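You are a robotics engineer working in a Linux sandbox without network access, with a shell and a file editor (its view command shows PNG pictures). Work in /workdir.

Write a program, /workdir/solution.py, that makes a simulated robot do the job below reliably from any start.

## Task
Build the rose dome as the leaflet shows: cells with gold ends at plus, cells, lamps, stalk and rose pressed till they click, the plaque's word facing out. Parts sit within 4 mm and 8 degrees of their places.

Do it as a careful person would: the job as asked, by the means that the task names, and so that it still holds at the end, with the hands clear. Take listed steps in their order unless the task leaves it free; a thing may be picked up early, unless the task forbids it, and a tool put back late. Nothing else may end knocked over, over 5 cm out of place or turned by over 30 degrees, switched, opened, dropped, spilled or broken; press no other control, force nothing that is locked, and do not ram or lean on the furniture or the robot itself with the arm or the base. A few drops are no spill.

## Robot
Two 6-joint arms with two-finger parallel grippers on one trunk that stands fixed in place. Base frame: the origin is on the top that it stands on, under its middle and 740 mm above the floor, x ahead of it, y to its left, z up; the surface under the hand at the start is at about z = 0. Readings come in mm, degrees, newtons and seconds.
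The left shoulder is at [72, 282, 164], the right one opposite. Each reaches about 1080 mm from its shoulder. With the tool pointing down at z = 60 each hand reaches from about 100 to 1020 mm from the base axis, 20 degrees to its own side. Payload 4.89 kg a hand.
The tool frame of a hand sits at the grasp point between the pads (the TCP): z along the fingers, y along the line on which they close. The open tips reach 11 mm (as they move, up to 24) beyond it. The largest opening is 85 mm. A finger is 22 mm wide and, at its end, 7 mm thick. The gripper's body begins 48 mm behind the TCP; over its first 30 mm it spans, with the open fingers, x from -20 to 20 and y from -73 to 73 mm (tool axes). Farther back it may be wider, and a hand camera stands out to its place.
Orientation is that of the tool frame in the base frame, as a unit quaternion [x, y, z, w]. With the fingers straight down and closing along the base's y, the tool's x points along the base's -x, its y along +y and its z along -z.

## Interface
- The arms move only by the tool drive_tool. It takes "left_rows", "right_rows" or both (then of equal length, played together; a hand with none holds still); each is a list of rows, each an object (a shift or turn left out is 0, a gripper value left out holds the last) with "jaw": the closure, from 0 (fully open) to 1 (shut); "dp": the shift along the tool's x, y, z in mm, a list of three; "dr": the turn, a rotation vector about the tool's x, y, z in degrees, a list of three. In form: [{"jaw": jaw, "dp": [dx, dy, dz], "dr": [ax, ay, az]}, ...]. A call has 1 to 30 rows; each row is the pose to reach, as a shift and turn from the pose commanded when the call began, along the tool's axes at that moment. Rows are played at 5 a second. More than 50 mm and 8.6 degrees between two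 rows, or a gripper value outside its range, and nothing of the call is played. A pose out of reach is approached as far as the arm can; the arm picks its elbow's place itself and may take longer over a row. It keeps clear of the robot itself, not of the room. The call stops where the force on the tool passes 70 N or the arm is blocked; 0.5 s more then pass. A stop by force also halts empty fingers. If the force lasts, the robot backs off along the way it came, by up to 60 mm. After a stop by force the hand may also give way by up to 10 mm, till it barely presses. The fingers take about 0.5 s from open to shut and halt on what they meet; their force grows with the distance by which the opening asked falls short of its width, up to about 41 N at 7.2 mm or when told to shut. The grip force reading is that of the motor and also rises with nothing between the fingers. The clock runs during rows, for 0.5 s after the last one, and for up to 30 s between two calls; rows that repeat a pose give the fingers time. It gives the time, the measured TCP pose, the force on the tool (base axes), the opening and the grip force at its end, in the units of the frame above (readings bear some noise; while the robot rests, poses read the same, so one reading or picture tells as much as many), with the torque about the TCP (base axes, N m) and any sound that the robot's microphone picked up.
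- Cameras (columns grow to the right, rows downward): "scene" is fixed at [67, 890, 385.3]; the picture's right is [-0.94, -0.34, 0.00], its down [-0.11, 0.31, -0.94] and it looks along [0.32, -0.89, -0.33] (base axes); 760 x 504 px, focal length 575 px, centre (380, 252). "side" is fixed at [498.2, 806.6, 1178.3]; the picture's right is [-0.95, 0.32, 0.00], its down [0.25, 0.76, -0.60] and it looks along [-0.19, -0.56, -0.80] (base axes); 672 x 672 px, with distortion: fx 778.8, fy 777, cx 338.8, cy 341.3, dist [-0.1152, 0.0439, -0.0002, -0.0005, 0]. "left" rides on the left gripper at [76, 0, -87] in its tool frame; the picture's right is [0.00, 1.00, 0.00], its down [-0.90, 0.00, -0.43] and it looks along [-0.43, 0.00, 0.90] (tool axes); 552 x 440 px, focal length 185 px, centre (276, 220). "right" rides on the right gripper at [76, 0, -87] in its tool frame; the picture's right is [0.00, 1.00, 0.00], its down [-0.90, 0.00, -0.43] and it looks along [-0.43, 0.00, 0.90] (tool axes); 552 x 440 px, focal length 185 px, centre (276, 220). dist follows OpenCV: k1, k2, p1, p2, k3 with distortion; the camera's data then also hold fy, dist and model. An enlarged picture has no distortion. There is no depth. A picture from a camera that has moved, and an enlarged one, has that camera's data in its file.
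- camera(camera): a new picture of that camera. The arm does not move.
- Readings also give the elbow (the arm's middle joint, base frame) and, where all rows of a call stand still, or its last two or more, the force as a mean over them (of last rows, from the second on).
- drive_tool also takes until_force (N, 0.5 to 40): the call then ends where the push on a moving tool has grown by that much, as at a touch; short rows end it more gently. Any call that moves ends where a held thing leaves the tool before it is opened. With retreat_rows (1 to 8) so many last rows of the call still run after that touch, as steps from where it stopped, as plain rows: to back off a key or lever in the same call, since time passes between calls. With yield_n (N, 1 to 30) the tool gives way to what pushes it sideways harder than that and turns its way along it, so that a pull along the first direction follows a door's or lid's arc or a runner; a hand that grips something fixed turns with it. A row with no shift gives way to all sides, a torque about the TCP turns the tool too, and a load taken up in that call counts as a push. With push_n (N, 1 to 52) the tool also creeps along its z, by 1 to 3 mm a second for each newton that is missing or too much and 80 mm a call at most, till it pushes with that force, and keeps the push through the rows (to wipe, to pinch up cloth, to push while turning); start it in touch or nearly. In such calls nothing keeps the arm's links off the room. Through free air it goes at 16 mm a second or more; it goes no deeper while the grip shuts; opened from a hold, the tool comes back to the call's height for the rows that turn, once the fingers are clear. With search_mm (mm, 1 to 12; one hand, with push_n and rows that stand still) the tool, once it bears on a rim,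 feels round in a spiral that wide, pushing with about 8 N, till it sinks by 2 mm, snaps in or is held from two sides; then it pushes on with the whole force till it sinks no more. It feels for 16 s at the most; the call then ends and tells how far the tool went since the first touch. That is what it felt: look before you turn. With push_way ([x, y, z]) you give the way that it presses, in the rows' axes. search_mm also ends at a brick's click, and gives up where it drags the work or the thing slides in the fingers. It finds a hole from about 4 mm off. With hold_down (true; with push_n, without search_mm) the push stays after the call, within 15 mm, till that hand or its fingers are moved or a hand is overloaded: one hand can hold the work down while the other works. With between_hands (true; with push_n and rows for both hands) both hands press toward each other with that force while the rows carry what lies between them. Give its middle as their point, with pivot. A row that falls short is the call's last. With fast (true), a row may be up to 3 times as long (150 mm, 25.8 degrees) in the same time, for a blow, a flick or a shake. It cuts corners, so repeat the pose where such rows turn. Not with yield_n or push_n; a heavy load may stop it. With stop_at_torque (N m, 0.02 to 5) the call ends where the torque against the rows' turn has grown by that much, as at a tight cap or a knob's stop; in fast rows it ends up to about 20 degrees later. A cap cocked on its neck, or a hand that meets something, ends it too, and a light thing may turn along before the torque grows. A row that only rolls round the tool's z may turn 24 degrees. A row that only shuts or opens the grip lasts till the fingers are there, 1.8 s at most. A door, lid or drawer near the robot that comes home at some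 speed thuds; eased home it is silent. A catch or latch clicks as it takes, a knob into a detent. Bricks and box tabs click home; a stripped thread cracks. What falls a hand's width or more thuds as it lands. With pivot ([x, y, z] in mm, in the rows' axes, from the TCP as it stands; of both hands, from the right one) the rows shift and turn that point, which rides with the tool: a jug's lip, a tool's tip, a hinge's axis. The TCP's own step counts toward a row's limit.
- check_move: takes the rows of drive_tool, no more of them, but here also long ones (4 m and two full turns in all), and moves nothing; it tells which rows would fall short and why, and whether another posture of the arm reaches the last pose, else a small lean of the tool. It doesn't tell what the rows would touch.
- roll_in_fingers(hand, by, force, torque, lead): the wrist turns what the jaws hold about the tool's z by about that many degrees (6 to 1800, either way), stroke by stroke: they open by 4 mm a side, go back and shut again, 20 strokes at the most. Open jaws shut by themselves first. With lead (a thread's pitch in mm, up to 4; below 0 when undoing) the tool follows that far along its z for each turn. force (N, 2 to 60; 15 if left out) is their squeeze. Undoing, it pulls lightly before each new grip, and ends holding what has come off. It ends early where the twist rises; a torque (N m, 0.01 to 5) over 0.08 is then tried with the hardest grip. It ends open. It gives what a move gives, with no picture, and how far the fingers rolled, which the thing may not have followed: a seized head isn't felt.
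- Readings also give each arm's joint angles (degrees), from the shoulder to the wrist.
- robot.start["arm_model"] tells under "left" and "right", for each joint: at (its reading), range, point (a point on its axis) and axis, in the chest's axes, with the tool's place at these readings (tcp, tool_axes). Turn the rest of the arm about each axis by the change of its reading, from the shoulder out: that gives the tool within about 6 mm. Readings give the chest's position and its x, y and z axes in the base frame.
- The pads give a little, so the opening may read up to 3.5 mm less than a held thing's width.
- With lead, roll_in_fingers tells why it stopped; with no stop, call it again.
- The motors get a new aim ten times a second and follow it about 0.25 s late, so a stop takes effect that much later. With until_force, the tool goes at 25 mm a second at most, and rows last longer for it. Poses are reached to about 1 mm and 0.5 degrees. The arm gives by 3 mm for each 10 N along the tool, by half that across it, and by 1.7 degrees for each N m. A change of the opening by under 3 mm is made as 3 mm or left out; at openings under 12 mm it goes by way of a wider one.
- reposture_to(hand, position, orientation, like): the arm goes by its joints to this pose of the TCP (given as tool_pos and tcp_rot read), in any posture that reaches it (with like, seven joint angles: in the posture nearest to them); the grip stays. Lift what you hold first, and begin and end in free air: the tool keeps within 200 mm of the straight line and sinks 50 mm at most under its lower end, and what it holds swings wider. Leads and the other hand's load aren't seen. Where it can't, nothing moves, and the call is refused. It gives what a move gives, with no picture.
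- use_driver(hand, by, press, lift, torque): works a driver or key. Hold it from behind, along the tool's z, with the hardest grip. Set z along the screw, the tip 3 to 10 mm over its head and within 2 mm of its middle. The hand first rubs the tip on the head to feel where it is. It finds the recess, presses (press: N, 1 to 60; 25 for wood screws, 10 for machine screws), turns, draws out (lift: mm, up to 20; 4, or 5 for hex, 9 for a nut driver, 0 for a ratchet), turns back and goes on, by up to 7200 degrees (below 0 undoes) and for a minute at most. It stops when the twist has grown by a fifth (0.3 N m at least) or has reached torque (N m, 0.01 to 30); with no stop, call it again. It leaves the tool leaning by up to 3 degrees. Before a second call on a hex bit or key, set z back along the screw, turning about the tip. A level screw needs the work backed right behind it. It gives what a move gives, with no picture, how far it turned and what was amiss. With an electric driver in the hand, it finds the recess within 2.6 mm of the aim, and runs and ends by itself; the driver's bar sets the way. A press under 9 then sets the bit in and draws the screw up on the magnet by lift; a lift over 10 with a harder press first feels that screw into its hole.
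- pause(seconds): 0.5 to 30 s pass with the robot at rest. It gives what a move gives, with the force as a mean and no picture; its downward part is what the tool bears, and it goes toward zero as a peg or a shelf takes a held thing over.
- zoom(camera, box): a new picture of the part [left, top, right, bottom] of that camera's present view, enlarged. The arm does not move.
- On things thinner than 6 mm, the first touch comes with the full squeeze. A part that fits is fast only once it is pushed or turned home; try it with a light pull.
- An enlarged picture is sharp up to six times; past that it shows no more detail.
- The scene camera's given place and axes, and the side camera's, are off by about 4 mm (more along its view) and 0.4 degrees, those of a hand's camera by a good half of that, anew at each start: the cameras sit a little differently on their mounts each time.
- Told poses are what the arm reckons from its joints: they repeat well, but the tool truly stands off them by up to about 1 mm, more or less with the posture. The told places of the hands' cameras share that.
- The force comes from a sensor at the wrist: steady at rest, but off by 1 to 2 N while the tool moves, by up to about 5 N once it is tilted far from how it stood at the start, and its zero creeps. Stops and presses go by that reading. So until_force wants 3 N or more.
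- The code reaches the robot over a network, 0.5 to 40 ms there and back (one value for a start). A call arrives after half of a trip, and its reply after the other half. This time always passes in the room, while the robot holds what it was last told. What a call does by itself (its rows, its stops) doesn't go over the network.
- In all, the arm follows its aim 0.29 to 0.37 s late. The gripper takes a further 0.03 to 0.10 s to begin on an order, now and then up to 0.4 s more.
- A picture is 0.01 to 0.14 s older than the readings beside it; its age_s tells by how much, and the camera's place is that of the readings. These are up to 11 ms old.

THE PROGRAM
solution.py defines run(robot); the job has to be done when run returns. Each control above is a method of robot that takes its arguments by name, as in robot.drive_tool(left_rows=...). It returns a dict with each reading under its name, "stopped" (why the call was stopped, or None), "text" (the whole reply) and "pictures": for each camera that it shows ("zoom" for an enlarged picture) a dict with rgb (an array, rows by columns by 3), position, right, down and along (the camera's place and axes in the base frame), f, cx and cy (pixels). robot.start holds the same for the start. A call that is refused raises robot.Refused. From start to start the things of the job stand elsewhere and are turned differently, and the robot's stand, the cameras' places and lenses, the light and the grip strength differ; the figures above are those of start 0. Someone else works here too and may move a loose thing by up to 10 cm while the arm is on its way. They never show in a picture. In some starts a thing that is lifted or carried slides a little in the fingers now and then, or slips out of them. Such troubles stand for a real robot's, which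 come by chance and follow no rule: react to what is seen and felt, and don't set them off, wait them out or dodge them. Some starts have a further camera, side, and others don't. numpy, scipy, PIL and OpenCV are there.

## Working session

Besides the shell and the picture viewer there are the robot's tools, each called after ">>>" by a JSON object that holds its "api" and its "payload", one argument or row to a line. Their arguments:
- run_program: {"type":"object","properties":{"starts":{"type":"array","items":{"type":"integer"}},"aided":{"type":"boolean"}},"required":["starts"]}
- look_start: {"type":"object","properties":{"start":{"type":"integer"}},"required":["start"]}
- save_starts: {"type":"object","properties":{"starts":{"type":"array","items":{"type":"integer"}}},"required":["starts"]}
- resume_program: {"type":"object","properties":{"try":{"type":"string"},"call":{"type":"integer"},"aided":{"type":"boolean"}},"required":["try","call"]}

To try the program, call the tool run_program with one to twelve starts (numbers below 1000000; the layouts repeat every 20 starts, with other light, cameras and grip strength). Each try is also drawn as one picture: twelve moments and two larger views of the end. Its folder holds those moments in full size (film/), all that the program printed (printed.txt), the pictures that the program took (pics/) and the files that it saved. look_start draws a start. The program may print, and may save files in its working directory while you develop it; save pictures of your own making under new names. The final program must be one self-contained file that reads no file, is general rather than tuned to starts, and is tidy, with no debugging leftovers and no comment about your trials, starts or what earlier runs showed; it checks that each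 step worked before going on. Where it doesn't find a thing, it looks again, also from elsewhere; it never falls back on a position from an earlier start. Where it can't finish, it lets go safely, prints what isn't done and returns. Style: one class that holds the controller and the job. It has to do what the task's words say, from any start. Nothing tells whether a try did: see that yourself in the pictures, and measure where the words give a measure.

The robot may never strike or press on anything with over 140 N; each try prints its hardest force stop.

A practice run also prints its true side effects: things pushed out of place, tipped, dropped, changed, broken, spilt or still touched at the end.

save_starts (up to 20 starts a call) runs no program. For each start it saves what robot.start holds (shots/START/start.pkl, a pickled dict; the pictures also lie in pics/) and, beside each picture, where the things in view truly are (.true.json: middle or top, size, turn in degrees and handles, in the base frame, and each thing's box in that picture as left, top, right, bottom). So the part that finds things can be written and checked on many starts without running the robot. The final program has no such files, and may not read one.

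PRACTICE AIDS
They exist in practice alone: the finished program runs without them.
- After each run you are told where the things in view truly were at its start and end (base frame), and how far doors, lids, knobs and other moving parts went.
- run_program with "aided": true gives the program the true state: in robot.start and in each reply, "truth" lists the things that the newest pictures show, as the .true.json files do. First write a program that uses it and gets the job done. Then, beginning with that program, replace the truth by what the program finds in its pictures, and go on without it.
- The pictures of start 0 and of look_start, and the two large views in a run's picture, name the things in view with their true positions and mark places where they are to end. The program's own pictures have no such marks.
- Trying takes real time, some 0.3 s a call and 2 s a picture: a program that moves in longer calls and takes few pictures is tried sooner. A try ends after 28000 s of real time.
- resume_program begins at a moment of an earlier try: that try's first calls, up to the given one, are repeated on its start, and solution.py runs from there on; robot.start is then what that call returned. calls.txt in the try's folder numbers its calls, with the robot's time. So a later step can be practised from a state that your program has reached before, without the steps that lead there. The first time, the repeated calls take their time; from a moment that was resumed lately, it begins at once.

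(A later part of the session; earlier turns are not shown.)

```bash
cd /workdir; cat src/d_look.py; cat dev/x_debug.py; cat dev/x_drop.py; cat dev/x_slide.py
```

```text
    # ------------------------------------------------------------ looking

    def zoom(self, hand, middle, half):
        """An enlarged picture round a line of sight; both are given as tangents."""
        lens = self.lens[hand]
        size = np.array(lens["rgb"].shape[1::-1])
        half = size * np.clip(half * lens["f"] / size[1], 1 / 12, 1 / 2)
        middle = np.clip(np.multiply(middle, lens["f"]) + (lens["cx"], lens["cy"]), half, size - half)
        corner = np.round(middle - half)
        box = np.concatenate([corner, np.minimum(corner + np.round(2 * half), size)])
        return self.robot.zoom(camera=hand, box=box.astype(int).tolist())["pictures"]["zoom"]

    def view_of(self, hand, picture, hiding=()):
        """The picture as a view, with the fingers and the hiding things masked out."""
        tool = self.measured(hand)
        masks = [(place(thing.pose, shape.points), shape.sign < 0) for thing in hiding if thing.kind is not DOME
                 for shape in thing.kind.shapes if shape.colour]
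        masks += [(place(tool, piece), False) for piece in finger_solids(self.width(hand))]
        return make_view(picture, self.gains[hand], tool @ self.mount[hand], masks)

    def look(self, hand, point, size, hiding=()):
        seen = place(inverse(self.measured(hand) @ self.mount[hand]), point)
        return self.view_of(hand, self.zoom(hand, seen[:2] / seen[2], size / 2 / seen[2]), hiding)

    def assembly(self, hand):
        """What hides parts of the base: the parts on it and the one in the hand."""
        held = self.held[hand]
        return self.fitted() + ([SimpleNamespace(kind=held.kind, pose=self.measured(hand) @ held.grip)] if held else [])

    def stand_off(self, hand, point, distance, elevation, azimuths):
        """Takes the camera to the first of the places that it can reach; returns that azimuth."""
        for azimuth in azimuths:
            pose = tool_down((0, 0, 0), azimuth, max(0, 72 - elevation))
            way = np.cos(np.radians(elevation)) * heading(azimuth) - np.sin(np.radians(elevation)) * Z
            pose = shift(point - distance * way - place(pose @ self.mount[hand])) @ pose
            opening = None if self.held[hand] else WIDEST
            if self.free(hand, pose, opening or self.width(hand)) and self.travel(hand, pose, opening):
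                return azimuth
        return None

    def look_around(self, hand, point, size, elevations, spacing=70, first=0, hiding=()):
        """Views of the point, one for each elevation; those of one elevation lie at least that far apart."""
        views, taken = [], []
        usual = bearing(point - self.arm[hand].foot) + first
        for elevation in elevations:
            azimuths = [usual + turned for turned in sorted(range(-150, 181, 30), key=abs)
                        if all(level != elevation or abs(wrap(usual + turned - other)) >= spacing for level, other in taken)]
            azimuth = self.stand_off(hand, point, max(180, 1.15 * size), elevation, azimuths)
            if azimuth is not None:
                taken.append((elevation, azimuth))
                views.append(self.look(hand, point, size, hiding))
        return views

    def overview(self, hand, spot=SURVEY_SPOTS[0]):
        """A sharp view of the hand's half of the table."""
        if not self.travel(hand, tool_down(np.multiply(spot, (1, SIDE[hand], 1))), None if self.held[hand] else WIDEST):
            raise RuntimeError("the %s hand finds no way up to look" % hand)
        picture = stitched([self.zoom(hand, (across, up), 0.34) for across in (-0.42, 0.42) for up in (-0.85, -0.18)])
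        self.gains[hand] = white_balance(picture["rgb"])
        return self.view_of(hand, picture, self.assembly(hand))

    def on_table(self, point):
        depth, along, _ = place(inverse(self.leaflet), point)
        in_reach = self.wall + 10 < point[1] < 700 and all(length((point - arm.foot)[:2]) > 110 for arm in self.arm.values())
        return in_reach and depth < (0 if abs(along) < LEAFLET.half[1] + 15 else LEAFLET.depth - 20)

    def update_things(self, hand, view):
        """Replaces what is known of the loose parts on the hand's half of the table by what the view shows."""
        board = self.boards[hand]
        board.pose = fit(board.kind, board.pose, [view], ON_TABLE)[0]
        self.find_base(view)
        own = lambda point: SIDE[hand] * point[1] > -40
        pool = [thing for thing in self.loose if not own(spot_of(thing))]
        self.loose = []
        for kind in PARTS:
            count = sum(step.kind is kind and not step.hand for step in self.steps)
            count -= sum(held is not None and held.kind is kind for held in self.held.values())
            found = detect(kind, [view], lambda point: own(point) and self.on_table(point), BOARD / 2) if count else []
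            for thing in found:
                spot = spot_of(thing)
                doubts = sum(name == kind.name and length(point - spot) < 20 for name, point in self.mistaken)
                doubts += any(distance_to(other, spot[None])[0] < -1 for other in self.loose)
                doubts += self.base is not None and length((spot - place(self.base.pose))[:2]) < 70
                thing.score *= 0.6 ** doubts
            known = sorted(found + [thing for thing in pool if thing.kind is kind], key=lambda thing: -thing.score)
            self.loose += [thing for thing in known if thing.score > (0.25 if kind is self.sought else SURE)][:count]

    def find_base(self, view):
        """Follows the base where the view shows it away from its known place."""
        if self.base:
            pose, support, _ = fit(BASE, self.base.pose, [view], ON_TABLE)
            if support > 0.45 and length(place(pose) - place(self.base.pose)) < 5:
                return
        found = detect(BASE, [view], self.on_table, BOARD / 2)
        if found and found[0].score > 0.35:
            self.base = found[0]
            self.base.pose[2, 3] = 0

    def survey(self, hand, spot=SURVEY_SPOTS[0]):
        self.update_things(hand, self.overview(hand, spot))

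    def find_wall(self):
        """Finds where the table's wood ends at the wall on the right."""
        view, ys = self.look("right", (400, -780, 0), 600), np.arange(-560, -1000, -5)
        lines = np.stack([cuboid((x,), ys, (0,)) for x in range(300, 600, 20)])
        wood = np.median(sample(field(view, "pine"), project(view, lines)), axis=0)
        self.wall = ys[np.argmax(np.cumsum(wood - 0.5))]

    def take_stock(self):
        """The first look at the table: wall, leaflet, boards, base and parts."""
        views = {hand: self.overview(hand) for hand in HANDS}
        self.find_wall()
        self.leaflet = locate(LEAFLET, views.values(), np.arange(400, 700, 6), np.arange(-250, 250, 6))
        for hand, view in views.items():
            pose = locate(BOARDS[hand], [view], np.arange(200, 500, 6), SIDE[hand] * np.arange(100, 500, 6))
            self.boards[hand] = SimpleNamespace(kind=BOARDS[hand], pose=pose)
            self.update_things(hand, view)
        self.rack = self.boards["right"].pose @ RACK
        for spot, hand in itertools.product(SURVEY_SPOTS[1:], HANDS):
            if self.base is None:
                self.survey(hand, spot)
        if self.base is None:
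            raise RuntimeError("the base is not to be seen")

    def calibrate(self, hand):
        """Learns how the hand's camera truly sits from views of the base; returns those views."""
        for spot in SURVEY_SPOTS:
            views = self.look_around(hand, place(self.base.pose, BASE.spot), 232, (90, 90, 60, 60), spacing=140, first=90)
            pose, support, error = fit(BASE, self.base.pose, views, ON_TABLE, (20, 14, 10, 7, 5, 3, 2, 1.2, 1.2), CAMERA_PLAY)
            if len(views) > 1 and support > 0.72:
                self.base.pose, self.mount[hand] = pose, self.mount[hand] @ error
                return views
            self.survey(hand, spot)
        raise RuntimeError("the %s camera gets no clear view of the base" % hand)

    def read_poles(self, view):
        """Turns each cell's seat so that the gold end lies at the mark that has a cross bar."""
        for step, bay in zip(self.steps, BAYS):
            bars = {side: brightness(view, self.base.pose, cuboid((12.8 * side,), bay + np.array([-3.6, -2.8, 2.8, 3.6]), (6.5,)))
                    for side in (1, -1)}
            step.seat = frame(place(step.seat), max(bars, key=lambda side: bars[side].mean()) * X, -Z)

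    def search_base(self, step):
        """Looks whether the step's part has fallen onto the base or sits loosely in its place."""
        kind, hand, middle = step.kind, hands_for(self.base)[0], place(self.base.pose)
        views = self.look_around(hand, middle + 28 * Z, 200, (90, 60, 60))
        barred = [spot_of(part) for part in self.fitted() if part.kind is kind]
        barred += [point for name, point in self.mistaken if name == kind.name]
        allowed = lambda point: length((point - middle)[:2]) < 100 and all(length((point - other)[:2]) > 10 for other in barred)
        pose, support, _ = fit(kind, raised(self.base.pose @ step.seat, 3), views, (3, 3, 3, 5, 5, 5))
        found = [SimpleNamespace(kind=kind, pose=pose, score=support)]
        for level, first in itertools.product((12, 28, 55, 88), range(len(views))):
            found += detect(kind, views[first:] + views[:first], allowed, level)
        found = [thing for thing in found if thing.score > SURE and allowed(spot_of(thing))]
        if found:
            self.loose = [thing for thing in self.loose if thing.kind is not kind] + [max(found, key=lambda thing: thing.score)]

    def examine(self, hand, thing):
        """Measures the thing's pose from close by; tells whether it is there."""
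        kind, spot = thing.kind, spot_of(thing)
        middle = place(thing.pose, (kind.skin.min(0) + kind.skin.max(0)) / 2)
        views = self.look_around(hand, middle, 1.3 * kind.size + 25, (90, 50, 50))
        pose, support = thing.pose, 0
        if len(views) > 1:
            level = place(thing.pose, kind.skin)[:, 2].min()
            others = detect(kind, views, lambda point: length(point - spot) < 25, level)
            fits = [fit(kind, other.pose, views, kind.spread) for other in (thing, *others)]
            pose, support = max(((pose, support * (place(pose, kind.skin)[:, 2].min() > -4)) for pose, support, _ in fits),
                                key=lambda result: result[1])
        if support < 0.5:
            self.mistaken.append((kind.name, spot))
            return False
        thing.pose = frame(place(pose), pose[:3, 2], -Z if abs(pose[2, 2]) < 0.9 else X) if kind.round else pose
        thing.views = views
        return True

    def view_of_face(self, hand, face):
        """A view of the side of the plaque that points to -y at this pose, or None."""
        spot, outward = place(face, PLAQUE.spot), -face[:3, 1]
        azimuths = [bearing(-outward) + aside for aside in (0, 20, -20, 40, -40, 55, -55)]
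        if outward[2] > 0.5:
            return next(iter(self.look_around(hand, spot, 80, (90,))), None)
        if outward[2] > -0.3 and any(self.stand_off(hand, spot, 180, level, azimuths) is not None for level in (45, 58, 68)):
            return self.look(hand, spot, 80)
        return None

    def read_word(self, hand, plaque):
        """Turns the plaque's frame so that its word is upright and faces -y; tells whether the word itself was seen."""
        guesses = []
        for face in sorted((plaque.pose @ turn(Z, spin) for spin in EITHER_WAY), key=lambda face: -face[0, 1]):
            view = self.view_of_face(hand, face)
            pose, support, _ = fit(PLAQUE, face, [view], (1, 1, 1, 1, 1, 1)) if view else (face, 0, None)
            if support > SHOWN:
                face = fit(PLAQUE, face, plaque.views + [view], PLAQUE.spread, (5, 3, 2, 1.2))[0]
                guesses += [(lettering(view, pose @ flip), face @ flip) for flip in (UPRIGHT, HEAD_DOWN)]
            else:
                guesses += [(WORD_CONTRAST, face)]
            contrast, plaque.pose = max(guesses, key=lambda guess: guess[0])
            if contrast > WORD_CONTRAST:
                return True
        if len(guesses) == 2:
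            raise RuntimeError("neither face of the plaque can be seen")
        return False

    def surely_posed(self, hand, thing):
        """Whether the part's attitude is known well enough to take it straight to its place."""
        if thing.kind is PLAQUE:
            self.word_known = self.read_word(hand, thing) or standing(thing)
            return self.word_known
        return standing(thing) or not (thing.kind is ROSE or thing.kind is DOME)

# ======== development only ========
import time as _time, pickle as _pickle, traceback as _tb
np.set_printoptions(precision=1, suppress=True, linewidth=200)
_print = print
_LOG = open("log.txt", "w")
def log(*a):
    _print(*[round(float(x), 2) if isinstance(x, (float, np.floating)) else x for x in a], file=_LOG, flush=True)
TAGS = {"base": "dome base", "cell": "battery cell", "lamp": "lamp plug", "deck": "moss deck", "stalk": "rose stalk", "collar": "rose leaf collar", "rose": "velvet rose head", "plaque": "brass plaque", "dome": "clear dome"}
CENTRE = {"base": (0, -13.5, 15), "cell": (0, 0, 0), "lamp": (0, 0, 14.5), "deck": (0, 0, 9), "stalk": (0, 0, 38), "collar": (0, 0, 8.5), "rose": (0, 0, 26.5), "plaque": (0, 0, 14), "dome": (0, 0, 80)}
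_STATE = SimpleNamespace(truth=[], n=0, b=None, tag="", depth=0, quiet=0)
class Spy:
    def __init__(s, robot): s._r = robot; s.start = robot.start; s.Refused = robot.Refused
    def __getattr__(s, name):
        f = getattr(s._r, name)
        def g(**k):
            r = f(**k); _STATE.n += 1
            if r.get("truth"): _STATE.truth = r["truth"]
            if name == "drive_tool":
                h = "left" if "left_rows" in k else "right"
                if _STATE.depth or r["stopped"] or r.get("heard"):
                    log("    #%d" % _STATE.n, h[0], np.array(r[h + "_tool_pos"]), "F", np.array(r[h + "_contact_force"]), "w", r[h + "_width"], r[h + "_finger_force"], r.get("heard") or "", "TOUCH" if "lies on the row" in (r["stopped"] or "") else (r["stopped"] or "")[:150])
                if len(r["text"].split("\n")[0]) > 0 and not r["stopped"] and "commanded" in r["text"]: log("    TEXT", r["text"][:300])
            if name == "check_move" and "every row is in reach" not in r["text"]: log("    check:", r["text"][:5], r["text"].split("(", 1)[-1][:75].replace("\n", " "))
            return r
        return g
def versus(kind, pose):
    c = place(pose, CENTRE.get(kind.name, (0, 0, 0)))
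    T = [t for t in _STATE.truth if t["name"] == TAGS.get(kind.name)]
    tilt = angle_between(pose[:3, 2], Z)
    if not T: return "%s tilt %.1f" % (c, tilt)
    t = min(T, key=lambda t: length(np.array(t["centre"]) - c))
    yaw = "" if kind.round else " dyaw %.1f" % wrap(bearing(pose[:3, 0]) - t["yaw"], 180 if kind in (DECK, COLLAR) else 360)
    return "%s err %s tilt %.1f/%s%s" % (c, c - t["centre"], tilt, t["tilt"], yaw)
_make_view, _fit = make_view, fit
def make_view(picture, *a):
    v = _make_view(picture, *a); v.rgb = picture["rgb"]; return v
def draw(name, kind, pose, views):
    ims = []
    for v in views:
        im = v.rgb.copy(); im[v.free == 0] = im[v.free == 0] * 0.75 + (0, 0, 50)
        for sh, pt, px, n in contour(kind, pose, v):
            for q in px: cv2.circle(im, tuple(np.round(q * 8).astype(int).tolist()), 9, (255, 0, 255), -1, cv2.LINE_AA, 3)
        ims.append(cv2.copyMakeBorder(im, 0, max(0, 450 - im.shape[0]), 0, 0, 0)[:450])
    cv2.imwrite("v%04d_%s_%s.jpg" % (_STATE.n, name, kind.name), np.hstack(ims)[..., ::-1])
_view_of = RoseDomeBuilder.view_of
def _v(self, hand, *a, **k):
    v = _view_of(self, hand, *a, **k); v.tool = self.measured(hand); v.hand = hand; return v
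RoseDomeBuilder.view_of = _v
def fit(kind, seed, views, *a, **k):
    import sys
    out = _fit(kind, seed, views, *a, **k)
    who = sys._getframe(1).f_code.co_name
    if who == "<genexpr>": who = sys._getframe(2).f_code.co_name
    if who in vars(RoseDomeBuilder) and who not in ("update_things", "find_base"):
        pose, move = out[0], twist(inverse(seed) @ out[0])
        if who == "check_grip":
            move = (place(pose, kind.spot) - place(seed, kind.spot), twist(pose @ inverse(seed))[1]); pose = views[0].tool @ pose
        log("  #%d" % _STATE.n, who, kind.name, "sup", out[1], "moved", move[0], move[1], versus(kind, pose))
        draw(who, kind, out[0], views)
        if KEEP and who in KEEP:
            _pickle.dump(dict(hand=views[0].hand, kind=kind.name, seed=seed, pose=out[0], truth=_STATE.truth, views=[dict(rgb=cv2.imencode(".png", v.rgb)[1], free=cv2.imencode(".png", v.free)[1], camera=v.camera, f=v.f, centre=v.centre, tool=v.tool) for v in views], gains=_STATE.b.gains, widths={h: _STATE.b.width(h) for h in HANDS}), open("k%04d_%s_%s.pkl" % (_STATE.n, who, kind.name), "wb"))
    return out
KEEP = ("check_grip", "refit_base", "pick", "read_word", "examine", "in_place", "search_base")
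def _wrap(name, loud=False, show=lambda r: ""):
    if not hasattr(RoseDomeBuilder, name): return
    f = getattr(RoseDomeBuilder, name)
    def g(self, *a, **k):
        if name != "direct_grasp" or not _STATE.quiet: log("#%d t%.0f r%.0f" % (_STATE.n, self.reply["time"], _time.time() - _STATE.t0), name, *[x if isinstance(x, (str, int)) else getattr(getattr(x, "kind", x), "name", "") for x in a])
        _STATE.depth += loud; _STATE.quiet += name == "set_down"
        try:
            r = f(self, *a, **k)
        except RuntimeError as e:
            log("  !!", name, e); raise
        finally:
            _STATE.depth -= loud; _STATE.quiet -= name == "set_down"
        if show(r): log("  ->", show(r))
        return r
    setattr(RoseDomeBuilder, name, g)
for _n in ("calibrate", "fetch", "secure", "recover", "set_down", "search_base"): _wrap(_n)
for _n in ("pick", "insert", "leave", "let_go", "press_from_above", "drag"): _wrap(_n, True)
_wrap("direct_grasp", show=lambda g: g and "price %.1f open %s tilt %.0f az %.0f" % (g.price, g.opening, angle_between(g.tool[:3, 2], -Z), bearing(-g.tool[:3, 0])))
_wrap("update_things", show=lambda r: " ".join("%s%s%.2f" % (t.kind.name, np.round(spot_of(t)).astype(int), t.score) for t in _STATE.b.loose))
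_wrap("find_wall", show=lambda r: "wall %d" % _STATE.b.wall)
_press = RoseDomeBuilder.press_in
def _p(self, hand, seat):
    off = lambda: place(self.measured(hand) @ self.held[hand].grip) - place(self.base.pose @ seat)
    h0 = off()[2]; r = _press(self, hand, seat)
    log("  went_in", self.held[hand].kind.name, "touch", h0, "end", off(), "F", self.push(hand), "click" if self.clicked else "", r); return r
RoseDomeBuilder.press_in = _p
_tap = RoseDomeBuilder.tap_in
def _f(self, hand, goal, *a):
    n = _STATE.n; r = _tap(self, hand, goal, *a)
    log("  taps", self.held[hand].kind.name, (_STATE.n - n) // 2, place(self.measured(hand)) - place(goal), r); return r
RoseDomeBuilder.tap_in = _f
_update = RoseDomeBuilder.update_things
def _u(self, hand, view):
    _update(self, hand, view)
    im = view.rgb.copy()
    for t in self.loose + ([self.base] if self.base else []):
        q = project(view, spot_of(t)); cv2.putText(im, "%s %.2f" % (t.kind.name, t.score), tuple(np.clip(q + 8, -2000, 2000).astype(int).tolist()), 0, 0.5, (255, 0, 255), 1)
    cv2.imwrite("s%04d_%s.jpg" % (_STATE.n, hand), im[..., ::-1])
RoseDomeBuilder.update_things = _u
def report(b):
    log("  FINAL", [s.kind.name for s in b.steps if not s.done])
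def run(robot):
    _STATE.t0 = _time.time(); _STATE.truth = robot.start.get("truth") or []
    b = _STATE.b = RoseDomeBuilder(Spy(robot))
    try: b.build()
    except BaseException:
        log(_tb.format_exc()); print(_tb.format_exc()[-300:])
    if _STATE.truth: report(b)
    log("END #%d t%.0f r%.0f cpu%.0f" % (_STATE.n, b.reply["time"], _time.time() - _STATE.t0, _time.process_time()))
# ======== development only: parts are let fall on purpose, to practise the recovery ========
import os as _os
_N = int(_os.getcwd().split("start")[-1])
_MODES = ("hover", "overhead", "lift", "carry", "rim")
_DROP = SimpleNamespace(step=None, mode=None)
ATTEMPTS = 9
def _tell(b, kind, what):
    b.robot.camera(camera="scene"); T = list(_STATE.truth)
    for c in HANDS:
        b.robot.camera(camera=c); T += _STATE.truth
    seen = {(tuple(t["centre"]), t["tilt"], t["yaw"]) for t in T if t["name"] == TAGS[kind.name]}
    log("  @@", what, kind.name, ["%s r%.0f tilt %s" % (place(inverse(b.base.pose), c), length(place(inverse(b.base.pose), c)[:2]), tilt) for c, tilt, _ in seen])
def _drop(b, hand, poses=None, first=0):
    kind = b.held[hand].kind; mode, _DROP.mode = _DROP.mode, None
    poses = poses or [b.aim[hand]] * 4
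    jaw = float(np.clip(1 - (b.width(hand) + 14) / WIDEST, 0, 1))
    rows = [dict(r, jaw=jaw) if i >= first else r for i, r in enumerate(b.rows(hand, poses))]
    b.reply = b.robot.drive_tool(**{hand + "_rows": rows}); b.aim[hand] = b.measured(hand)
    b.robot.pause(seconds=3); b.held[hand] = None
    _tell(b, kind, "DROP " + mode)
    raise RuntimeError("let fall on purpose: " + kind.name)
_co = RoseDomeBuilder.carry_out
def _c(self, step):
    i = next(k for k, s in enumerate(self.steps) if s is step)
    if getattr(step, "seen", False): log("  @@ look back", step.kind.name); return _co(self, step)
    step.seen = True
    _DROP.mode = PLAN(i, step.kind.name)
    try: _co(self, step); log("  @@ ok", step.kind.name)
    except RuntimeError as e:
        log("  @@ FAILED", e); _tell(self, step.kind, "left")
        if step.kind in (DECK, STALK): raise
RoseDomeBuilder.carry_out = _c
_hv = RoseDomeBuilder.hover
def _h(self, hand, seat):
    held = self.held[hand]
    if _DROP.mode == "lift": _drop(self, hand)
    if _DROP.mode in ("carry", "overhead"):
        way = self.placing(hand, held, self.base.pose @ seat, leeway=2)
        route = self.route(hand, raised(way.poses[0], OVERHEAD), self.width(hand))
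        if route and _DROP.mode == "carry" and len(route) > 7:
            n = len(route) // 2
            if n > 3: self.drive(hand, route[:n - 3])
            _drop(self, hand, route[max(0, n - 3):n + 3], 2)
        if route: self.drive(hand, route + [route[-1]]); _drop(self, hand)
    way = _hv(self, hand, seat)
    if _DROP.mode == "hover": self.move(hand, shift(2, 2, 0) @ self.aim[hand]); _drop(self, hand)
    if _DROP.mode == "rim":
        self.move(hand, shift(2.5, 2.5, 0) @ raised(way.tool, held.kind.entry + 5), step=5, until_force=4); _drop(self, hand)
    return way
RoseDomeBuilder.hover = _h
PLAN = lambda i, name: _MODES[(i + _N) % 5] if name in ("collar", "rose", "plaque") else None
print = lambda *a: log("  PRINT", *[str(x)[:110] for x in a])
# ======== development only: deck, a stalk that is taken too high, a collar that is laid upside down ========
import os as _os
_N = int(_os.getcwd().split("start")[-1])
_SLIDE = (27, 8, 34, 15, 20, 4)[_N % 6]
_c3 = RoseDomeBuilder.carry_out
def _only(self, step):
    if step.kind not in (DECK, STALK): return
    _c3(self, step); log("  @@ ok", step.kind.name)
RoseDomeBuilder.carry_out = _only
_ins = RoseDomeBuilder.insert
_ONCE = set()
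_pk = RoseDomeBuilder.pick
def _pick(self, hand, thing, grasp):
    if thing.kind is STALK and "s" not in _ONCE:
        _ONCE.add("s"); log("  @@ slide", _SLIDE)
        true = grasp.grip
        grasp.grip = shift(0, 0, _SLIDE) @ true
        grasp.poses[0] = raised(grasp.poses[0], _SLIDE)
        _pk(self, hand, thing, grasp)
        self.held[hand].grip = shift(0, 0, -_SLIDE) @ self.held[hand].grip
        return
    _pk(self, hand, thing, grasp)
RoseDomeBuilder.pick = _pick
_wrap("back_off", show=lambda r: "free %s" % r)
_wrap("laying_grasp", show=lambda g: g and "price %.1f tilt %.0f" % (g.price, angle_between(g.tool[:3, 2], -Z)))
print = lambda *a: log("  PRINT", *[str(x)[:110] for x in a])
```

```bash
cd /workdir; cat src/b_parts.py
```

```text
# ---------------------------------------------------------------- the kit

def solid(colour, points, count=40, slack=0.25):
    """A convex piece of a part. slack: how far its true outline may stray from the model's."""
    return SimpleNamespace(colour=colour, points=points, count=count, slack=slack, sign=1, flat=0)


def patch(colour, points, count=20, sign=1, slack=0.25):
    """A level patch that is seen from above; with sign=-1 it is a gap in that colour."""
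    return SimpleNamespace(colour=colour, points=points, count=count, slack=slack, sign=sign, flat=1)


def leaf(way):
    along = np.array([6.5, 11, 17, 24, 32, 40, 49.3])
    half = np.array([2.2, 7.6, 11.5, 13.5, 12.6, 8.8, 0])
    rise = np.array([2.9, 4.8, 7.3, 9.5, 9.8, 10, 8.4])
    return np.vstack([np.column_stack([way * along, side * half, rise]) for side in (1, -1)])


def post(radius, low, high, at=(0, 0), bore=None):
    return (*at, 0, 0, radius, low, high, radius - bore if bore else np.inf)


def slab(half, low, high, at=(0, 0)):
    return (*at, *half, 0, low, high, np.inf)


def pinch(low, lean=0, across=0.0):
    """Tool pose in a part's frame, with the finger tips' lowest corner at the height low.

    The tool leans in the plane of its pads; the part's axis passes the tips by across off their middle.
    """
    tool = tool_down((0, 0, 0), 0, lean) @ shift(-across, 0, -TIP)
    return raised(tool, low - place(tool, [(-PAD, 0, TIP), (PAD, 0, TIP)])[:, 2].min())


def pinch_standing(low, leans, price=0.0):
    return [(price, pinch(low, lean, 7 * np.tan(np.radians(lean)))) for lean in leans]


def pinch_lying(low, radius, prices):
    """Slanted grips of a lying rod that stay off what it lies on and let the rod be set upright."""
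    return [(price, pinch(low, lean, (radius - 1.2) / np.cos(np.radians(lean)) - PAD)) for lean, price in prices.items()]


def pinch_across(height, depth, price=0.0, lean=90):
    """Grips from beside the axis, with the finger tips that far past it."""
    return [(price, drawn_back(tool_down((0, 0, height), 0, lean), TIP - depth) @ turn(Z, roll)) for roll in EITHER_WAY]


def pinch_ball(height, depth):
    """Grips of a ball on the axis from all sides, with the finger tips that far past its middle."""
    return [(0.3 * (lean != 0), drawn_back(tool_down((0, 0, height), 0, lean), TIP - depth)) for lean in range(-165, 181, 15)]


def pinch_ends(size, depth, aside):
    """Grips of a rod by its two ends, with the pads' middle that far beside its axis."""
    tool = shift(0, aside, size / 2) @ drawn_back(tool_down((0, 0, 0), 0, 90), TIP - depth)
    return [(2.5, tool @ turn(Z, roll), size) for roll in (90, -90)]


def pinch_plaque(slant, depth):
    """Grips of the plaque by its two ends, slanting from a long edge, with a corner of the pads that far past its middle."""
    tool = turn(X, slant) @ tool_down((0, 0, 0), 90)
    corners = place(tool, cuboid((-PAD, PAD), (0,), (finger_reach(50),)))
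    tool = shift((0, depth, 24.5) - corners[corners[:, 1].argmax()]) @ tool
    return [(1.5, flip @ turn(Z, face) @ tool @ turn(Z, roll), 50)
            for flip, face, roll in itertools.product((UPRIGHT, HEAD_DOWN), EITHER_WAY, EITHER_WAY)]


def kind_of(name, shapes, hull, **traits):
    """A kind of thing, in a frame whose z is its axis and points up once it is fitted.

    colour, contrasts, breadth, bridge, area, marked, spot: the patch that it makes in a picture, the gaps in that,
    the shapes that make it and their middle. rests: how it may lie (attitude, height of the spot, yaws to the patch's long axis).
    hull: posts and slabs that hold it. spins: the turns about its axis that leave it as it is.
    grips: (price, tool pose). width: between the pads. squeeze: the opening that holds it. release: how much wider frees it.
    laid: the attitudes in which to lay it down, the handiest first.
    entry: how far over its seat it meets the rim of what takes it. hover: from how high it must come straight down.
    inside: below which height over its seat it has passed that rim. early: how high over its seat it is let go.
    play: how far off it may be and still get past the rim. press: how hard it may be pressed while it is held.
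    button: for a part that clicks, the height of the face to press on and the fingers' opening for that.
    slant: how far askew it may lie in its place and still be left there or pressed home.
    swivel: how far it may turn about the fingers' axis as they close.
    """
    usual = dict(contrasts=(0.5,), bridge=3, marked=(0,), spread=(20, 20, 8, 20, 20, 40), spins=range(0, 360, 15), spot=(0, 0, 0),
                 grips=(), laid=(UPRIGHT,), squeeze=0, early=0, press=0, button=None, hover=30, play=0.7, slant=6, swivel=1)
    kind = SimpleNamespace(name=name, shapes=shapes, hull=np.array(hull, float), **{**usual, **traits})
    kind.grips = [(*grip, kind.width)[:3] for grip in kind.grips]
    kind.round = len(kind.spins) > 2
    kind.skin = np.vstack([shape.points[::3] if len(shape.points) > 20 else shape.points for shape in shapes if shape.colour])
    kind.size = np.ptp(kind.skin, axis=0).max()
    return kind


def board_of(name, blocks, others):
    shapes = [patch("light", cuboid((x - 15, x + 15), (y - 15, y + 15), (20,)), 24) for x, y in blocks]
    hull = [slab((150, 120), 0, BOARD), *[slab((15, 15), 0, 20, at) for at in blocks], *others]
    return kind_of(name, [solid("dark", cuboid((-150, 150), (-120, 120), (0, BOARD)), 120, 0.5), *shapes], hull,
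                   colour="dark", face=shift(0, 0, BOARD), half=(150, 120))


BOARD = 8
SOCKETS = (-36, 0, 36)
BAYS = (28, -28)
UPRIGHT, LYING = np.eye(4), turn(Y, 90)
HEAD_DOWN = shift(0, 0, 28) @ turn(Y, 180)
TOPPLING = (turn(X, -15), turn(X, -165))  # let go like this, the plaque falls on its back
EITHER_WAY, ANY_WAY = (0, 180), range(0, 360, 45)
ON_TABLE = (20, 20, 0.01, 0.01, 0.01, 20)

LEAFLET = SimpleNamespace(colour="white", face=turn(Y, -54) @ shift(163, 0, 0), half=(163, 210), height=265, depth=200)
BOARDS = {
    "left": board_of("parts board", [(-45, 45), (-45, -45)],
                     [slab((13, 3), 0, 16, (-110, y)) for y in (-61, -29, 29, 61)]),
    "right": board_of("trimmings board", [(-25, 75)],
                      [post(2.5, 0, 21, (-25, -35)), post(2.5, 0, 21, (-105, 70)), slab((7, 18), 0, 18, (-105, -40))])}

BASE = kind_of("base", [
    solid("walnut", lathe((66.7, 0), (69.6, 3), (69.6, 27), (66.7, 30)), 90),
    solid("walnut", cuboid((-31.7, 31.7), (-96.6, -60), (0, 16)), 50),
    patch("dark", cuboid((-25.8, 25.8), (-87.35, -84.6), (16,)), 24),
    *[patch("dark", lathe((2.75 if x == 0 else 2.2, 30), at=(x, 0)), 20) for x in SOCKETS],
    *[patch("light", cuboid((26 * x, 29 * x), (21.5 * y, 34.5 * y), (20.1,)), 10) for x in (1, -1) for y in (1, -1)]],
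    [post(70, 0, 6), post(70, 0, 24, bore=49), post(70, 0, 30, bore=61), slab((32, 14), 0, 16, (0, -83)),
     *[post(8, 0, 30, (x, 0)) for x in SOCKETS]],
    colour="redwood", breadth=190, area=(9000, 24000), marked=(0, 1), spot=(0, -8, 18), spins=(0,),
    rests=[(UPRIGHT, 14, range(0, 360, 15))], spread=ON_TABLE)
CELL = kind_of("cell", [
    solid("blue", lathe((6.95, -25), (6.95, 10.75)), 60),
    solid("brass", lathe((6.95, 10.75), (6.95, 23.6)), 30)],
    [post(7, -25, 25)],
    colour="blue", breadth=40, area=(120, 750), spot=(0, 0, -7), rests=[(LYING, 7, EITHER_WAY)],
    spins=np.arange(0, 360, 7.5),
    grips=pinch_across(0, 4.5) + pinch_across(0, 3, 2)
    + [grip for at in (-18, -14, 14, 18) for grip in pinch_across(at, 2, 4, 90 - 15 * np.sign(at))],
    laid=(LYING,), width=14, release=3.5, early=6, entry=13.5, inside=8.5, button=(7, 0), slant=8)
DECK = kind_of("deck", [
    solid("green", lathe((52.55, 0.8), (52.55, 3.9)), 90),
    *[patch("green", lathe((8.7, 3.9), at=(x, 0)), 24, sign=-1) for x in (-35.9, 35.9)],
    solid("green", lathe((15, 3.9), (15, 18))),
    patch("green", lathe((8.45, 18.2)), 20, sign=-1)],
    [post(53, 0, 4), post(15, 4, 18)],
    colour="green", breadth=150, area=(4500, 11000), spot=(0, 0, 4), spins=EITHER_WAY,
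    rests=[(UPRIGHT, 6, range(0, 180, 15))],
    grips=[(abs(yaw) / 90, turn(Z, yaw) @ pinch(7)) for yaw in range(-90, 90, 15)],
    width=30, release=10, entry=6, inside=3, swivel=6)
LAMP = kind_of("lamp", [
    solid("white", lathe((7, 9.9), (7, 24)), 44),
    solid("white", lathe((0.9, 0.2), (1.7, 1.7), (1.7, 9.9)), 16, 0.4),
    solid("brass", lathe((5, 24), (4.7, 27), (1.8, 29)), 24)],
    [post(2, 0, 10), post(7, 10, 24), post(5, 24, 29)],
    colour="white", contrasts=(0.4, 0.9, 1.6), breadth=26, area=(70, 400), spot=(0, 0, 16.5), rests=[(LYING, 7, ANY_WAY)],
    spread=(20, 20, 8, 5, 5, 40),
    grips=pinch_lying(10.2, 7, {30: 0, 38: 0.4, 24: 0.5, 46: 1.2}) + pinch_standing(12, (0,))
    + pinch_across(17, 4) + pinch_across(11, 4, 1) + pinch_across(23, 4, 1) + pinch_ends(29, 4, 6) + pinch_ends(29, 4, -6),
    laid=(LYING,), width=14, release=8, entry=10, inside=8.7, press=18, button=(29, 0), slant=18)
STALK = kind_of("stalk", [
    solid("green", lathe((6.4, 10.8), (6.4, 35)), 44),
    solid("green", lathe((2.4, 35), (2.4, 72.7), (1, 75.7)), 50)],
    [post(6.5, 10, 35), post(2.5, 0, 76)],
    colour="leaf", contrasts=(0.5, 1.5), breadth=120, area=(80, 800), marked=(0, 1), spot=(0, 0, 34),
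    rests=[(UPRIGHT, 40, (0,)), (turn(Y, 40), 30, EITHER_WAY), (LYING, 6, EITHER_WAY)],
    grips=[(*grip, 5) for grip in pinch_standing(37, (0, 15, -15))]
    + pinch_lying(23, 6.4, {30: 1, 38: 1.4}) + pinch_across(24, 4),
    laid=(LYING,), width=13, release=12, entry=10, inside=8.2, press=18, button=(35, 8.5), hover=55, slant=18)
COLLAR = kind_of("collar", [
    solid("green", lathe((6.6, 0), (6.6, 16.2)), 40),
    *[solid("green", leaf(way), 36, 0.5) for way in (1, -1)],
    patch("dark", lathe((2.7, 16.2)), 20)],
    [post(6.5, 0, 16), *[post(r, 4, 11, (x, 0)) for x, r in ((-38, 11), (-22, 13.5), (22, 13.5), (38, 11))]],
    colour="leaf", contrasts=(0.5, 1.5), breadth=120, bridge=8, area=(300, 2300), marked=(0, 1, 2), spot=(0, 0, 8), spins=EITHER_WAY,
    rests=[(UPRIGHT, 8, (0,)), (turn(X, 55), 8, EITHER_WAY), (turn(Y, 15), 8, EITHER_WAY),
           (turn(X, 125), 8, EITHER_WAY), (turn(X, 180), 8, (0,))],
    grips=[(0, pinch(5.5)), (1, pinch(8)), (3, turn(X, 180) @ pinch(-3.5)),
           *[(2, turn(Z, yaw) @ pinch(9.5, lean, 8 * np.sign(lean)))
             for yaw in (90, 60, 120) for lean in (0, 20, -20, 35, -35, 50, -50)],
           *[(price + 1, turn(Z, 90) @ tool, size) for price, tool, size in pinch_ends(16, 2, 0)]],
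    laid=[UPRIGHT, *[turn(X, tilt) for tilt in (59, -59, 128, -128)]],
    width=13, release=11, entry=42, inside=3, hover=55, play=1.3, swivel=6)
ROSE = kind_of("rose", [
    solid("red", lathe((10, 12), (15.7, 19), (20.7, 28), (23.4, 38), (23.7, 45), (20.9, 51)), 60, 1.2),
    solid("green", lathe((8.3, 0), (8.3, 11)), 50)],
    [post(8.5, 0, 12), post(25, 12, 53)],
    colour="red", breadth=90, area=(1000, 2600), spot=(0, 0, 35), spread=(20, 20, 8, 15, 15, 40),
    rests=[(UPRIGHT, 35, (0,)), (turn(Y, 30), 33, ANY_WAY), (turn(Y, 72), 24, ANY_WAY), (turn(Y, 180), 18, (0,))],
    grips=pinch_ball(39, 13), laid=(UPRIGHT, turn(Y, 72)),
    width=50, squeeze=44, release=12, entry=11, inside=7.5, play=1.3, press=14, button=(52, 0), slant=18)
PLAQUE = kind_of("plaque", [
    solid("gilt", cuboid((-24.85, 24.85), (-1.05, 1.05), (0.3, 27.9)), 90),
    solid(None, cuboid((-19, 19), (-7, 7), (0, 10)))],
    [slab((25, 1), 0, 28)],
    colour="gilt", contrasts=(0.4,), breadth=60, area=(50, 1600), spot=(0, 0, 19), spins=(0,),
    rests=[(UPRIGHT, 23, (0,)), (turn(X, 45), 14, EITHER_WAY), (turn(X, 90), 1, (0,))],
    grips=[(0, turn(Z, yaw) @ pinch(19.5, lean)) for yaw in EITHER_WAY for lean in (20, -20, 28, -28, 36, -36, 44, -44)]
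    + [grip for slant in (35, 45, 55) for depth in (3.3, 6) for grip in pinch_plaque(slant, depth)],
    laid=(UPRIGHT, turn(X, -90), *TOPPLING, turn(X, 90)), width=2, release=12, entry=10, inside=5, slant=8)
DOME = kind_of("dome", [
    solid("brass", lathe((10.7, 142.7), (10.7, 156.9), (5, 160)), 40, 0.4),
    solid("brass", lathe((59.3, 1.7), (59.3, 9.3)), 100)],
    [post(60, 0, 125), post(45, 125, 143), post(11, 143, 160)],
    colour="brass", contrasts=(0.4,), breadth=60, area=(150, 800), spot=(0, 0, 151),
    rests=[(UPRIGHT, 153, (0,)), (LYING, 60, range(0, 360, 10))],
    grips=pinch_standing(143, (0,)) + [(3, pinch(143, lean, 10 * np.sign(lean))) for lean in (45, -45)],
    width=21.5, release=18.5, entry=6, inside=3, hover=130)
PARTS = (DOME, DECK, ROSE, COLLAR, CELL, STALK, LAMP, PLAQUE)

STEPS = (*[(CELL, frame((0, bay, 13.5), X, -Z)) for bay in BAYS], (DECK, shift(0, 0, 24)),
         (LAMP, shift(SOCKETS[0], 0, 20)), (LAMP, shift(SOCKETS[2], 0, 20)), (STALK, shift(0, 0, 20)),
         (COLLAR, shift(0, 0, 54.5)), (ROSE, shift(0, 0, 85.5)), (PLAQUE, shift(0, -86, 6) @ turn(X, -2.5)), (DOME, shift(0, 0, 24)))

RACK = shift(-105, -40, BOARD) @ turn(Z, 90)
PARKING_SPOT = (250, 200, 650)
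SURVEY_SPOTS = ((340, 270, 450), (400, 120, 420), (400, 400, 420))
CAMERA_PLAY = (1.6, 1.6, 3.2, 0.25, 0.25, 0.25)
IN_FINGERS = (2, 0.8, 2, 1, 5)
APPROACH, LIFT, OVERHEAD, CRAMPED, DRAG = 45, 40, 70, 290, 45
STIFFNESS, JAMMED, HARDEST_PRESS, BASE_WEIGHT = 2.7, 12, 52, 4
SURE, SHOWN, WORD_CONTRAST = 0.45, 0.36, 0.11
ATTEMPTS, TAPS = 12, 14
TAP_SPOTS = cuboid(*[np.arange(-5, 5.1, 0.25)] * 2, (0,))
TAP_ODDS = (1 + (length(TAP_SPOTS) / 1.5) ** 2) ** -2


def spot_of(thing):
    return place(thing.pose, thing.kind.spot)


def standing(thing):
    return angle_between(thing.pose[:3, 2], Z) < 12


def askew(kind, pose, goal):
    """By what angle a part at this pose is turned from the goal."""
    if kind.round:
        return angle_between(pose[:3, 2], goal[:3, 2])
    return min(length(twist(inverse(goal @ turn(Z, spin)) @ pose)[1]) for spin in kind.spins)


def lifting(kind, pose, tool):
    """The tool's way up with a part. A toppled dome is too heavy to be carried level: it is swung upright by its knob."""
    up, axis = raised(tool, LIFT), pose[:3, 2]
    if kind is not DOME or axis[2] > 0.7:
        return [up]
    swing = turn(unit(np.cross(axis, Z)), angle_between(axis, Z))
    return [up, shift(place(up) + 105 * Z - 70 * axis) @ swing @ shift(-place(up)) @ up]


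def closing(grasp):
    """The openings by which the fingers close. Their tips swing down as they do, so a flat plaque is taken in stages."""
    if grasp.kind is PLAQUE and grasp.width > PLAQUE.width:
        return np.linspace(grasp.opening, grasp.width - 9, 5)[1:]
    return [grasp.kind.squeeze]


def hands_for(thing):
    """Both hands, the nearer first."""
    return HANDS if spot_of(thing)[1] > 0 else HANDS[::-1]


def distance_to(thing, points):
    """How far the points are from the thing's hull; below zero inside it."""
    local, hull = place(inverse(thing.pose), points)[:, None], thing.kind.hull
    aside = abs(local[..., :2] - hull[:, :2]) - hull[:, 2:4]
    out = length(np.maximum(aside, 0)) + np.minimum(aside.max(-1), 0) - hull[:, 4]
    out = np.maximum(out, -out - hull[:, 7])
    over = np.maximum(hull[:, 5] - local[..., 2], local[..., 2] - hull[:, 6])
    return np.where((out > 0) & (over > 0), np.hypot(out, over), np.maximum(out, over)).min(1)


def lettering(view, plaque):
    """How sharply the brightness changes along the line of the word, for a plaque at this pose."""
    line = np.mean([brightness(view, plaque, cuboid(np.arange(-19, 19.1, 0.5), (-1,), (z,))) for z in (18, 19, 20)], axis=0)
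    return np.median(abs(line[3:] - line[:-3]))


def centred(grip, planned):
    """The grip as the closing pads leave it: as planned across them, as it was along them."""
    move = place(grip) - place(planned)
    return shift(move * (1, 0, 1)) @ planned
```

```bash
cd /workdir; grep -v "^    check" runs/065_start121/log.txt | sed -n '/insert.*stalk/,$p' | head -90 | cut -c1-170
```

```text
(no output)
```

```bash
cd /workdir; ls runs/065_start121 | head; grep -v "^    check" runs/065_start121/log.txt | grep -n -A80 "@@ slide" | cut -c1-150 | sed -n '10,95p'
```

```text
calls.txt
film.png
k0059_examine_deck.pkl
k0065_pick_deck.pkl
k0074_refit_base_base.pkl
k0077_refit_base_base.pkl
k0078_check_grip_deck.pkl
k0086_refit_base_base.pkl
k0087_in_place_deck.pkl
k0104_examine_stalk.pkl
64-    #116 r [342.2  45.9 206. ] F [ 0.5 -0.1 -0.2] w 4.8 40.1  
65-  #117 refit_base base sup 0.96 moved [ 0.1 -0.1  0.3] [ 0.  -0.  -0.5] [354.1  51.2  15.3] err [0.1 0.2 0.3] tilt 0.0/0 dyaw -0.3
66-    #119 r [341.3  45.5 136.1] F [0.3 0.3 0. ] w 4.8 39.6  
67-  #120 refit_base base sup 0.95 moved [0.1 0.1 0.2] [-0.  -0.   0.1] [354.   51.3  15.2] err [-0.   0.3  0.2] tilt 0.0/0 dyaw -0.2
68-  #121 check_grip stalk sup 0.51 moved [2.1 0.2 1.1] [-0.1  4.3  0. ] [339.6  44.5 112.2] err [-0.4 -0.5  7.2] tilt 4.7/1
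69-    #122 r [341.7  45.8 136.3] F [ 0.4 -0.2  0.2] w 4.8 39.7  
70-    #123 r [341.8  45.8  99.6] F [ 0.2 -0.5  3.4] w 4.8 40.1  
71-    #124 r [341.9  45.9  99.6] F [-1.7 -3.1 15.3] w 4.8 39.1  
72-    #125 r [341.3  45.9  99.6] F [0.8 0.1 0.9] w 4.8 39.3  TOUCH
73-    #126 r [341.8  45.6  99.1] F [-2.2 -1.  10.4] w 4.8 40.0  
74-    #127 r [341.8  45.4  99.1] F [0.5 0.2 0.6] w 4.8 39.5  TOUCH
75-    #128 r [342.5  45.9  99.4] F [-1.5 -1.9  9.8] w 4.8 39.7  
76-    #129 r [342.6  45.9  99.5] F [ 0.5 -0.3  0.9] w 4.8 39.9  TOUCH
77-    #130 r [342.   46.4  99.6] F [ 0.5 -2.8  9.6] w 4.8 39.6  
78-    #131 r [342.   46.4  99.6] F [ 0.6 -0.3  0.7] w 4.8 40.1  TOUCH
79-    #132 r [341.9  45.8  98.9] F [0.4 0.3 8. ] w 4.8 39.4  
80-    #133 r [341.7  45.5  98.9] F [0.5 0.5 1.1] w 4.8 40.0  TOUCH
81-    #134 r [341.   44.8  98.9] F [0.7 1.1 6.7] w 4.8 40.1  
82-    #135 r [341.   44.7  98.9] F [0.5 0.5 0.8] w 4.8 39.8  TOUCH
83-    #136 r [341.5  44.3  98.9] F [-2.8  0.8  7.8] w 4.8 39.6  
84-    #137 r [341.8  44.8  98.9] F [0.8 0.6 1.3] w 4.8 39.6  TOUCH
85-    #138 r [341.3  45.3  98.8] F [ 1.2 -2.6  7.9] w 4.8 39.9  
86-    #139 r [341.5  45.3  98.8] F [0.7 0.  1.1] w 4.8 40.2  TOUCH
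87-    #140 r [340.3  46.8  98.9] F [ 1.5 -4.4  8.1] w 4.8 39.9  
88-    #141 r [340.7  47.2  99. ] F [ 0.9 -0.1  0.6] w 4.8 40.0  TOUCH
89-    #142 r [339.9  46.1  98.8] F [0.  1.  9.3] w 4.8 39.4  
90-    #143 r [339.7  46.2  98.8] F [0.8 0.4 0.9] w 4.8 39.7  TOUCH
91-    #144 r [341.4  44.1  96.2] F [-3.2  1.   4.4] w 4.8 39.5  
92-    #145 r [341.3  44.4  93.1] F [-0.6  0.9  0.1] w 4.8 39.9  TOUCH
93-    #146 r [344.2  44.5  94.7] F [ 0.1 -0.1 -3.9] w 4.8 39.2  
94-    #147 r [344.3  44.4  93.4] F [0.4 0.  0.3] w 4.8 39.1  TOUCH
95-    #148 r [343.   44.9  93.8] F [ 0.5  0.3 -4. ] w 4.8 39.7  
96-    #149 r [343.1  44.9  93.4] F [0.5 0.2 0.4] w 4.8 39.7  TOUCH
97-    #150 r [340.5  45.7  93.8] F [ 0.3  0.3 -3.5] w 4.8 39.9  
98-    #151 r [340.7  45.6  93.6] F [0.5 0.1 0.8] w 4.8 39.7  TOUCH
99-  taps stalk 14 [-1.  -0.1 11.4] False
100-#151 t208 r206 back_off right 
101-    #152 r [340.2  46.   99.6] F [ 0.4  0.4 -4.7] w 4.8 39.8  
102-    #153 r [340.1  46.   94.2] F [ 0.4 -0.3  0. ] w 4.8 39.6  
103-  -> free False
104-#153 t211 r210 leave right
105-#153 t211 r210 let_go right 17
106-    #154 r [340.1  46.   94.2] F [ 0.5 -0.1  0.4] w 4.8 39.9  
107-    #155 r [340.1  46.   94.2] F [0.7 0.3 0.2] w 16.7 0.0  
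108-    #156 r [337.4  43.5 139. ] F [ 0.5  0.3 -0.2] w 16.7 0.1  
109-#156 t216 r215 secure stalk
110-  #157 refit_base base sup 0.86 moved [1.4 0.2 0.2] [ 0. -0. -1.] [353.3  52.2  15.2] err [0.3 0.2 0.2] tilt 0.0/0 dyaw -0.2
111-  #158 in_place stalk sup 0.82 moved [ 0.2 -1.   0.2] [-0.8 -0.4  0. ] [341.3  47.1  62.4] err [ 1.3  1.1 -0.6] tilt 0.9/1
112-#158 t216 r216 press_from_above right stalk
113-    #160 r [341.   47.2 101.4] F [0.1 0.2 0.1] w 16.7 0.0  
114-    #161 r [341.   47.2 101.4] F [0.2 0.  0.1] w 8.2 0.0  
115-    #162 r [341.4  47.8  84.9] F [0.3 0.4 0.7] w 8.2 0.1  TOUCH
116-    #163 r [341.2  47.4  84.7] F [0.5 0.3 4.3] w 8.2 0.1  
117-    #164 r [341.   48.2  84.2] F [ 0.9 -0.1  9. ] w 8.2 0.0  
118-    #165 r [341.   47.8  83.8] F [ 0.6  0.2 10.8] w 8.2 0.0  
119-    #166 r [341.6  47.8  83.3] F [ 0.6 -0.2 13.6] w 8.2 0.0  
120-    #167 r [341.6  47.5  80.6] F [ 0.1  0.2 12.9] w 8.2 0.1  
121-    #168 r [341.2  47.3  78.3] F [ 0.2 -0.2 11.8] w 8.2 0.5 snap 
122-#168 t234 r234 let_go right 
123-    #169 r [340.9  47.4  78.5] F [ 0.  -0.5  4.9] w 8.2 0.8  
124-    #170 r [341.   47.4  78.5] F [-0.1 -0.3  5. ] w 8.2 0.2  
125-    #171 r [340.8  47.4 121.4] F [ 0.3  0.  -0.2] w 8.2 0.0  
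126-  @@ ok stalk
127-  PRINT Not fitted: cell, cell, lamp, lamp, collar, rose, plaque, dome
128-  FINAL ['cell', 'cell', 'lamp', 'lamp', 'collar', 'rose', 'plaque', 'dome']
129-END #173 t245 r244 cpu14
```

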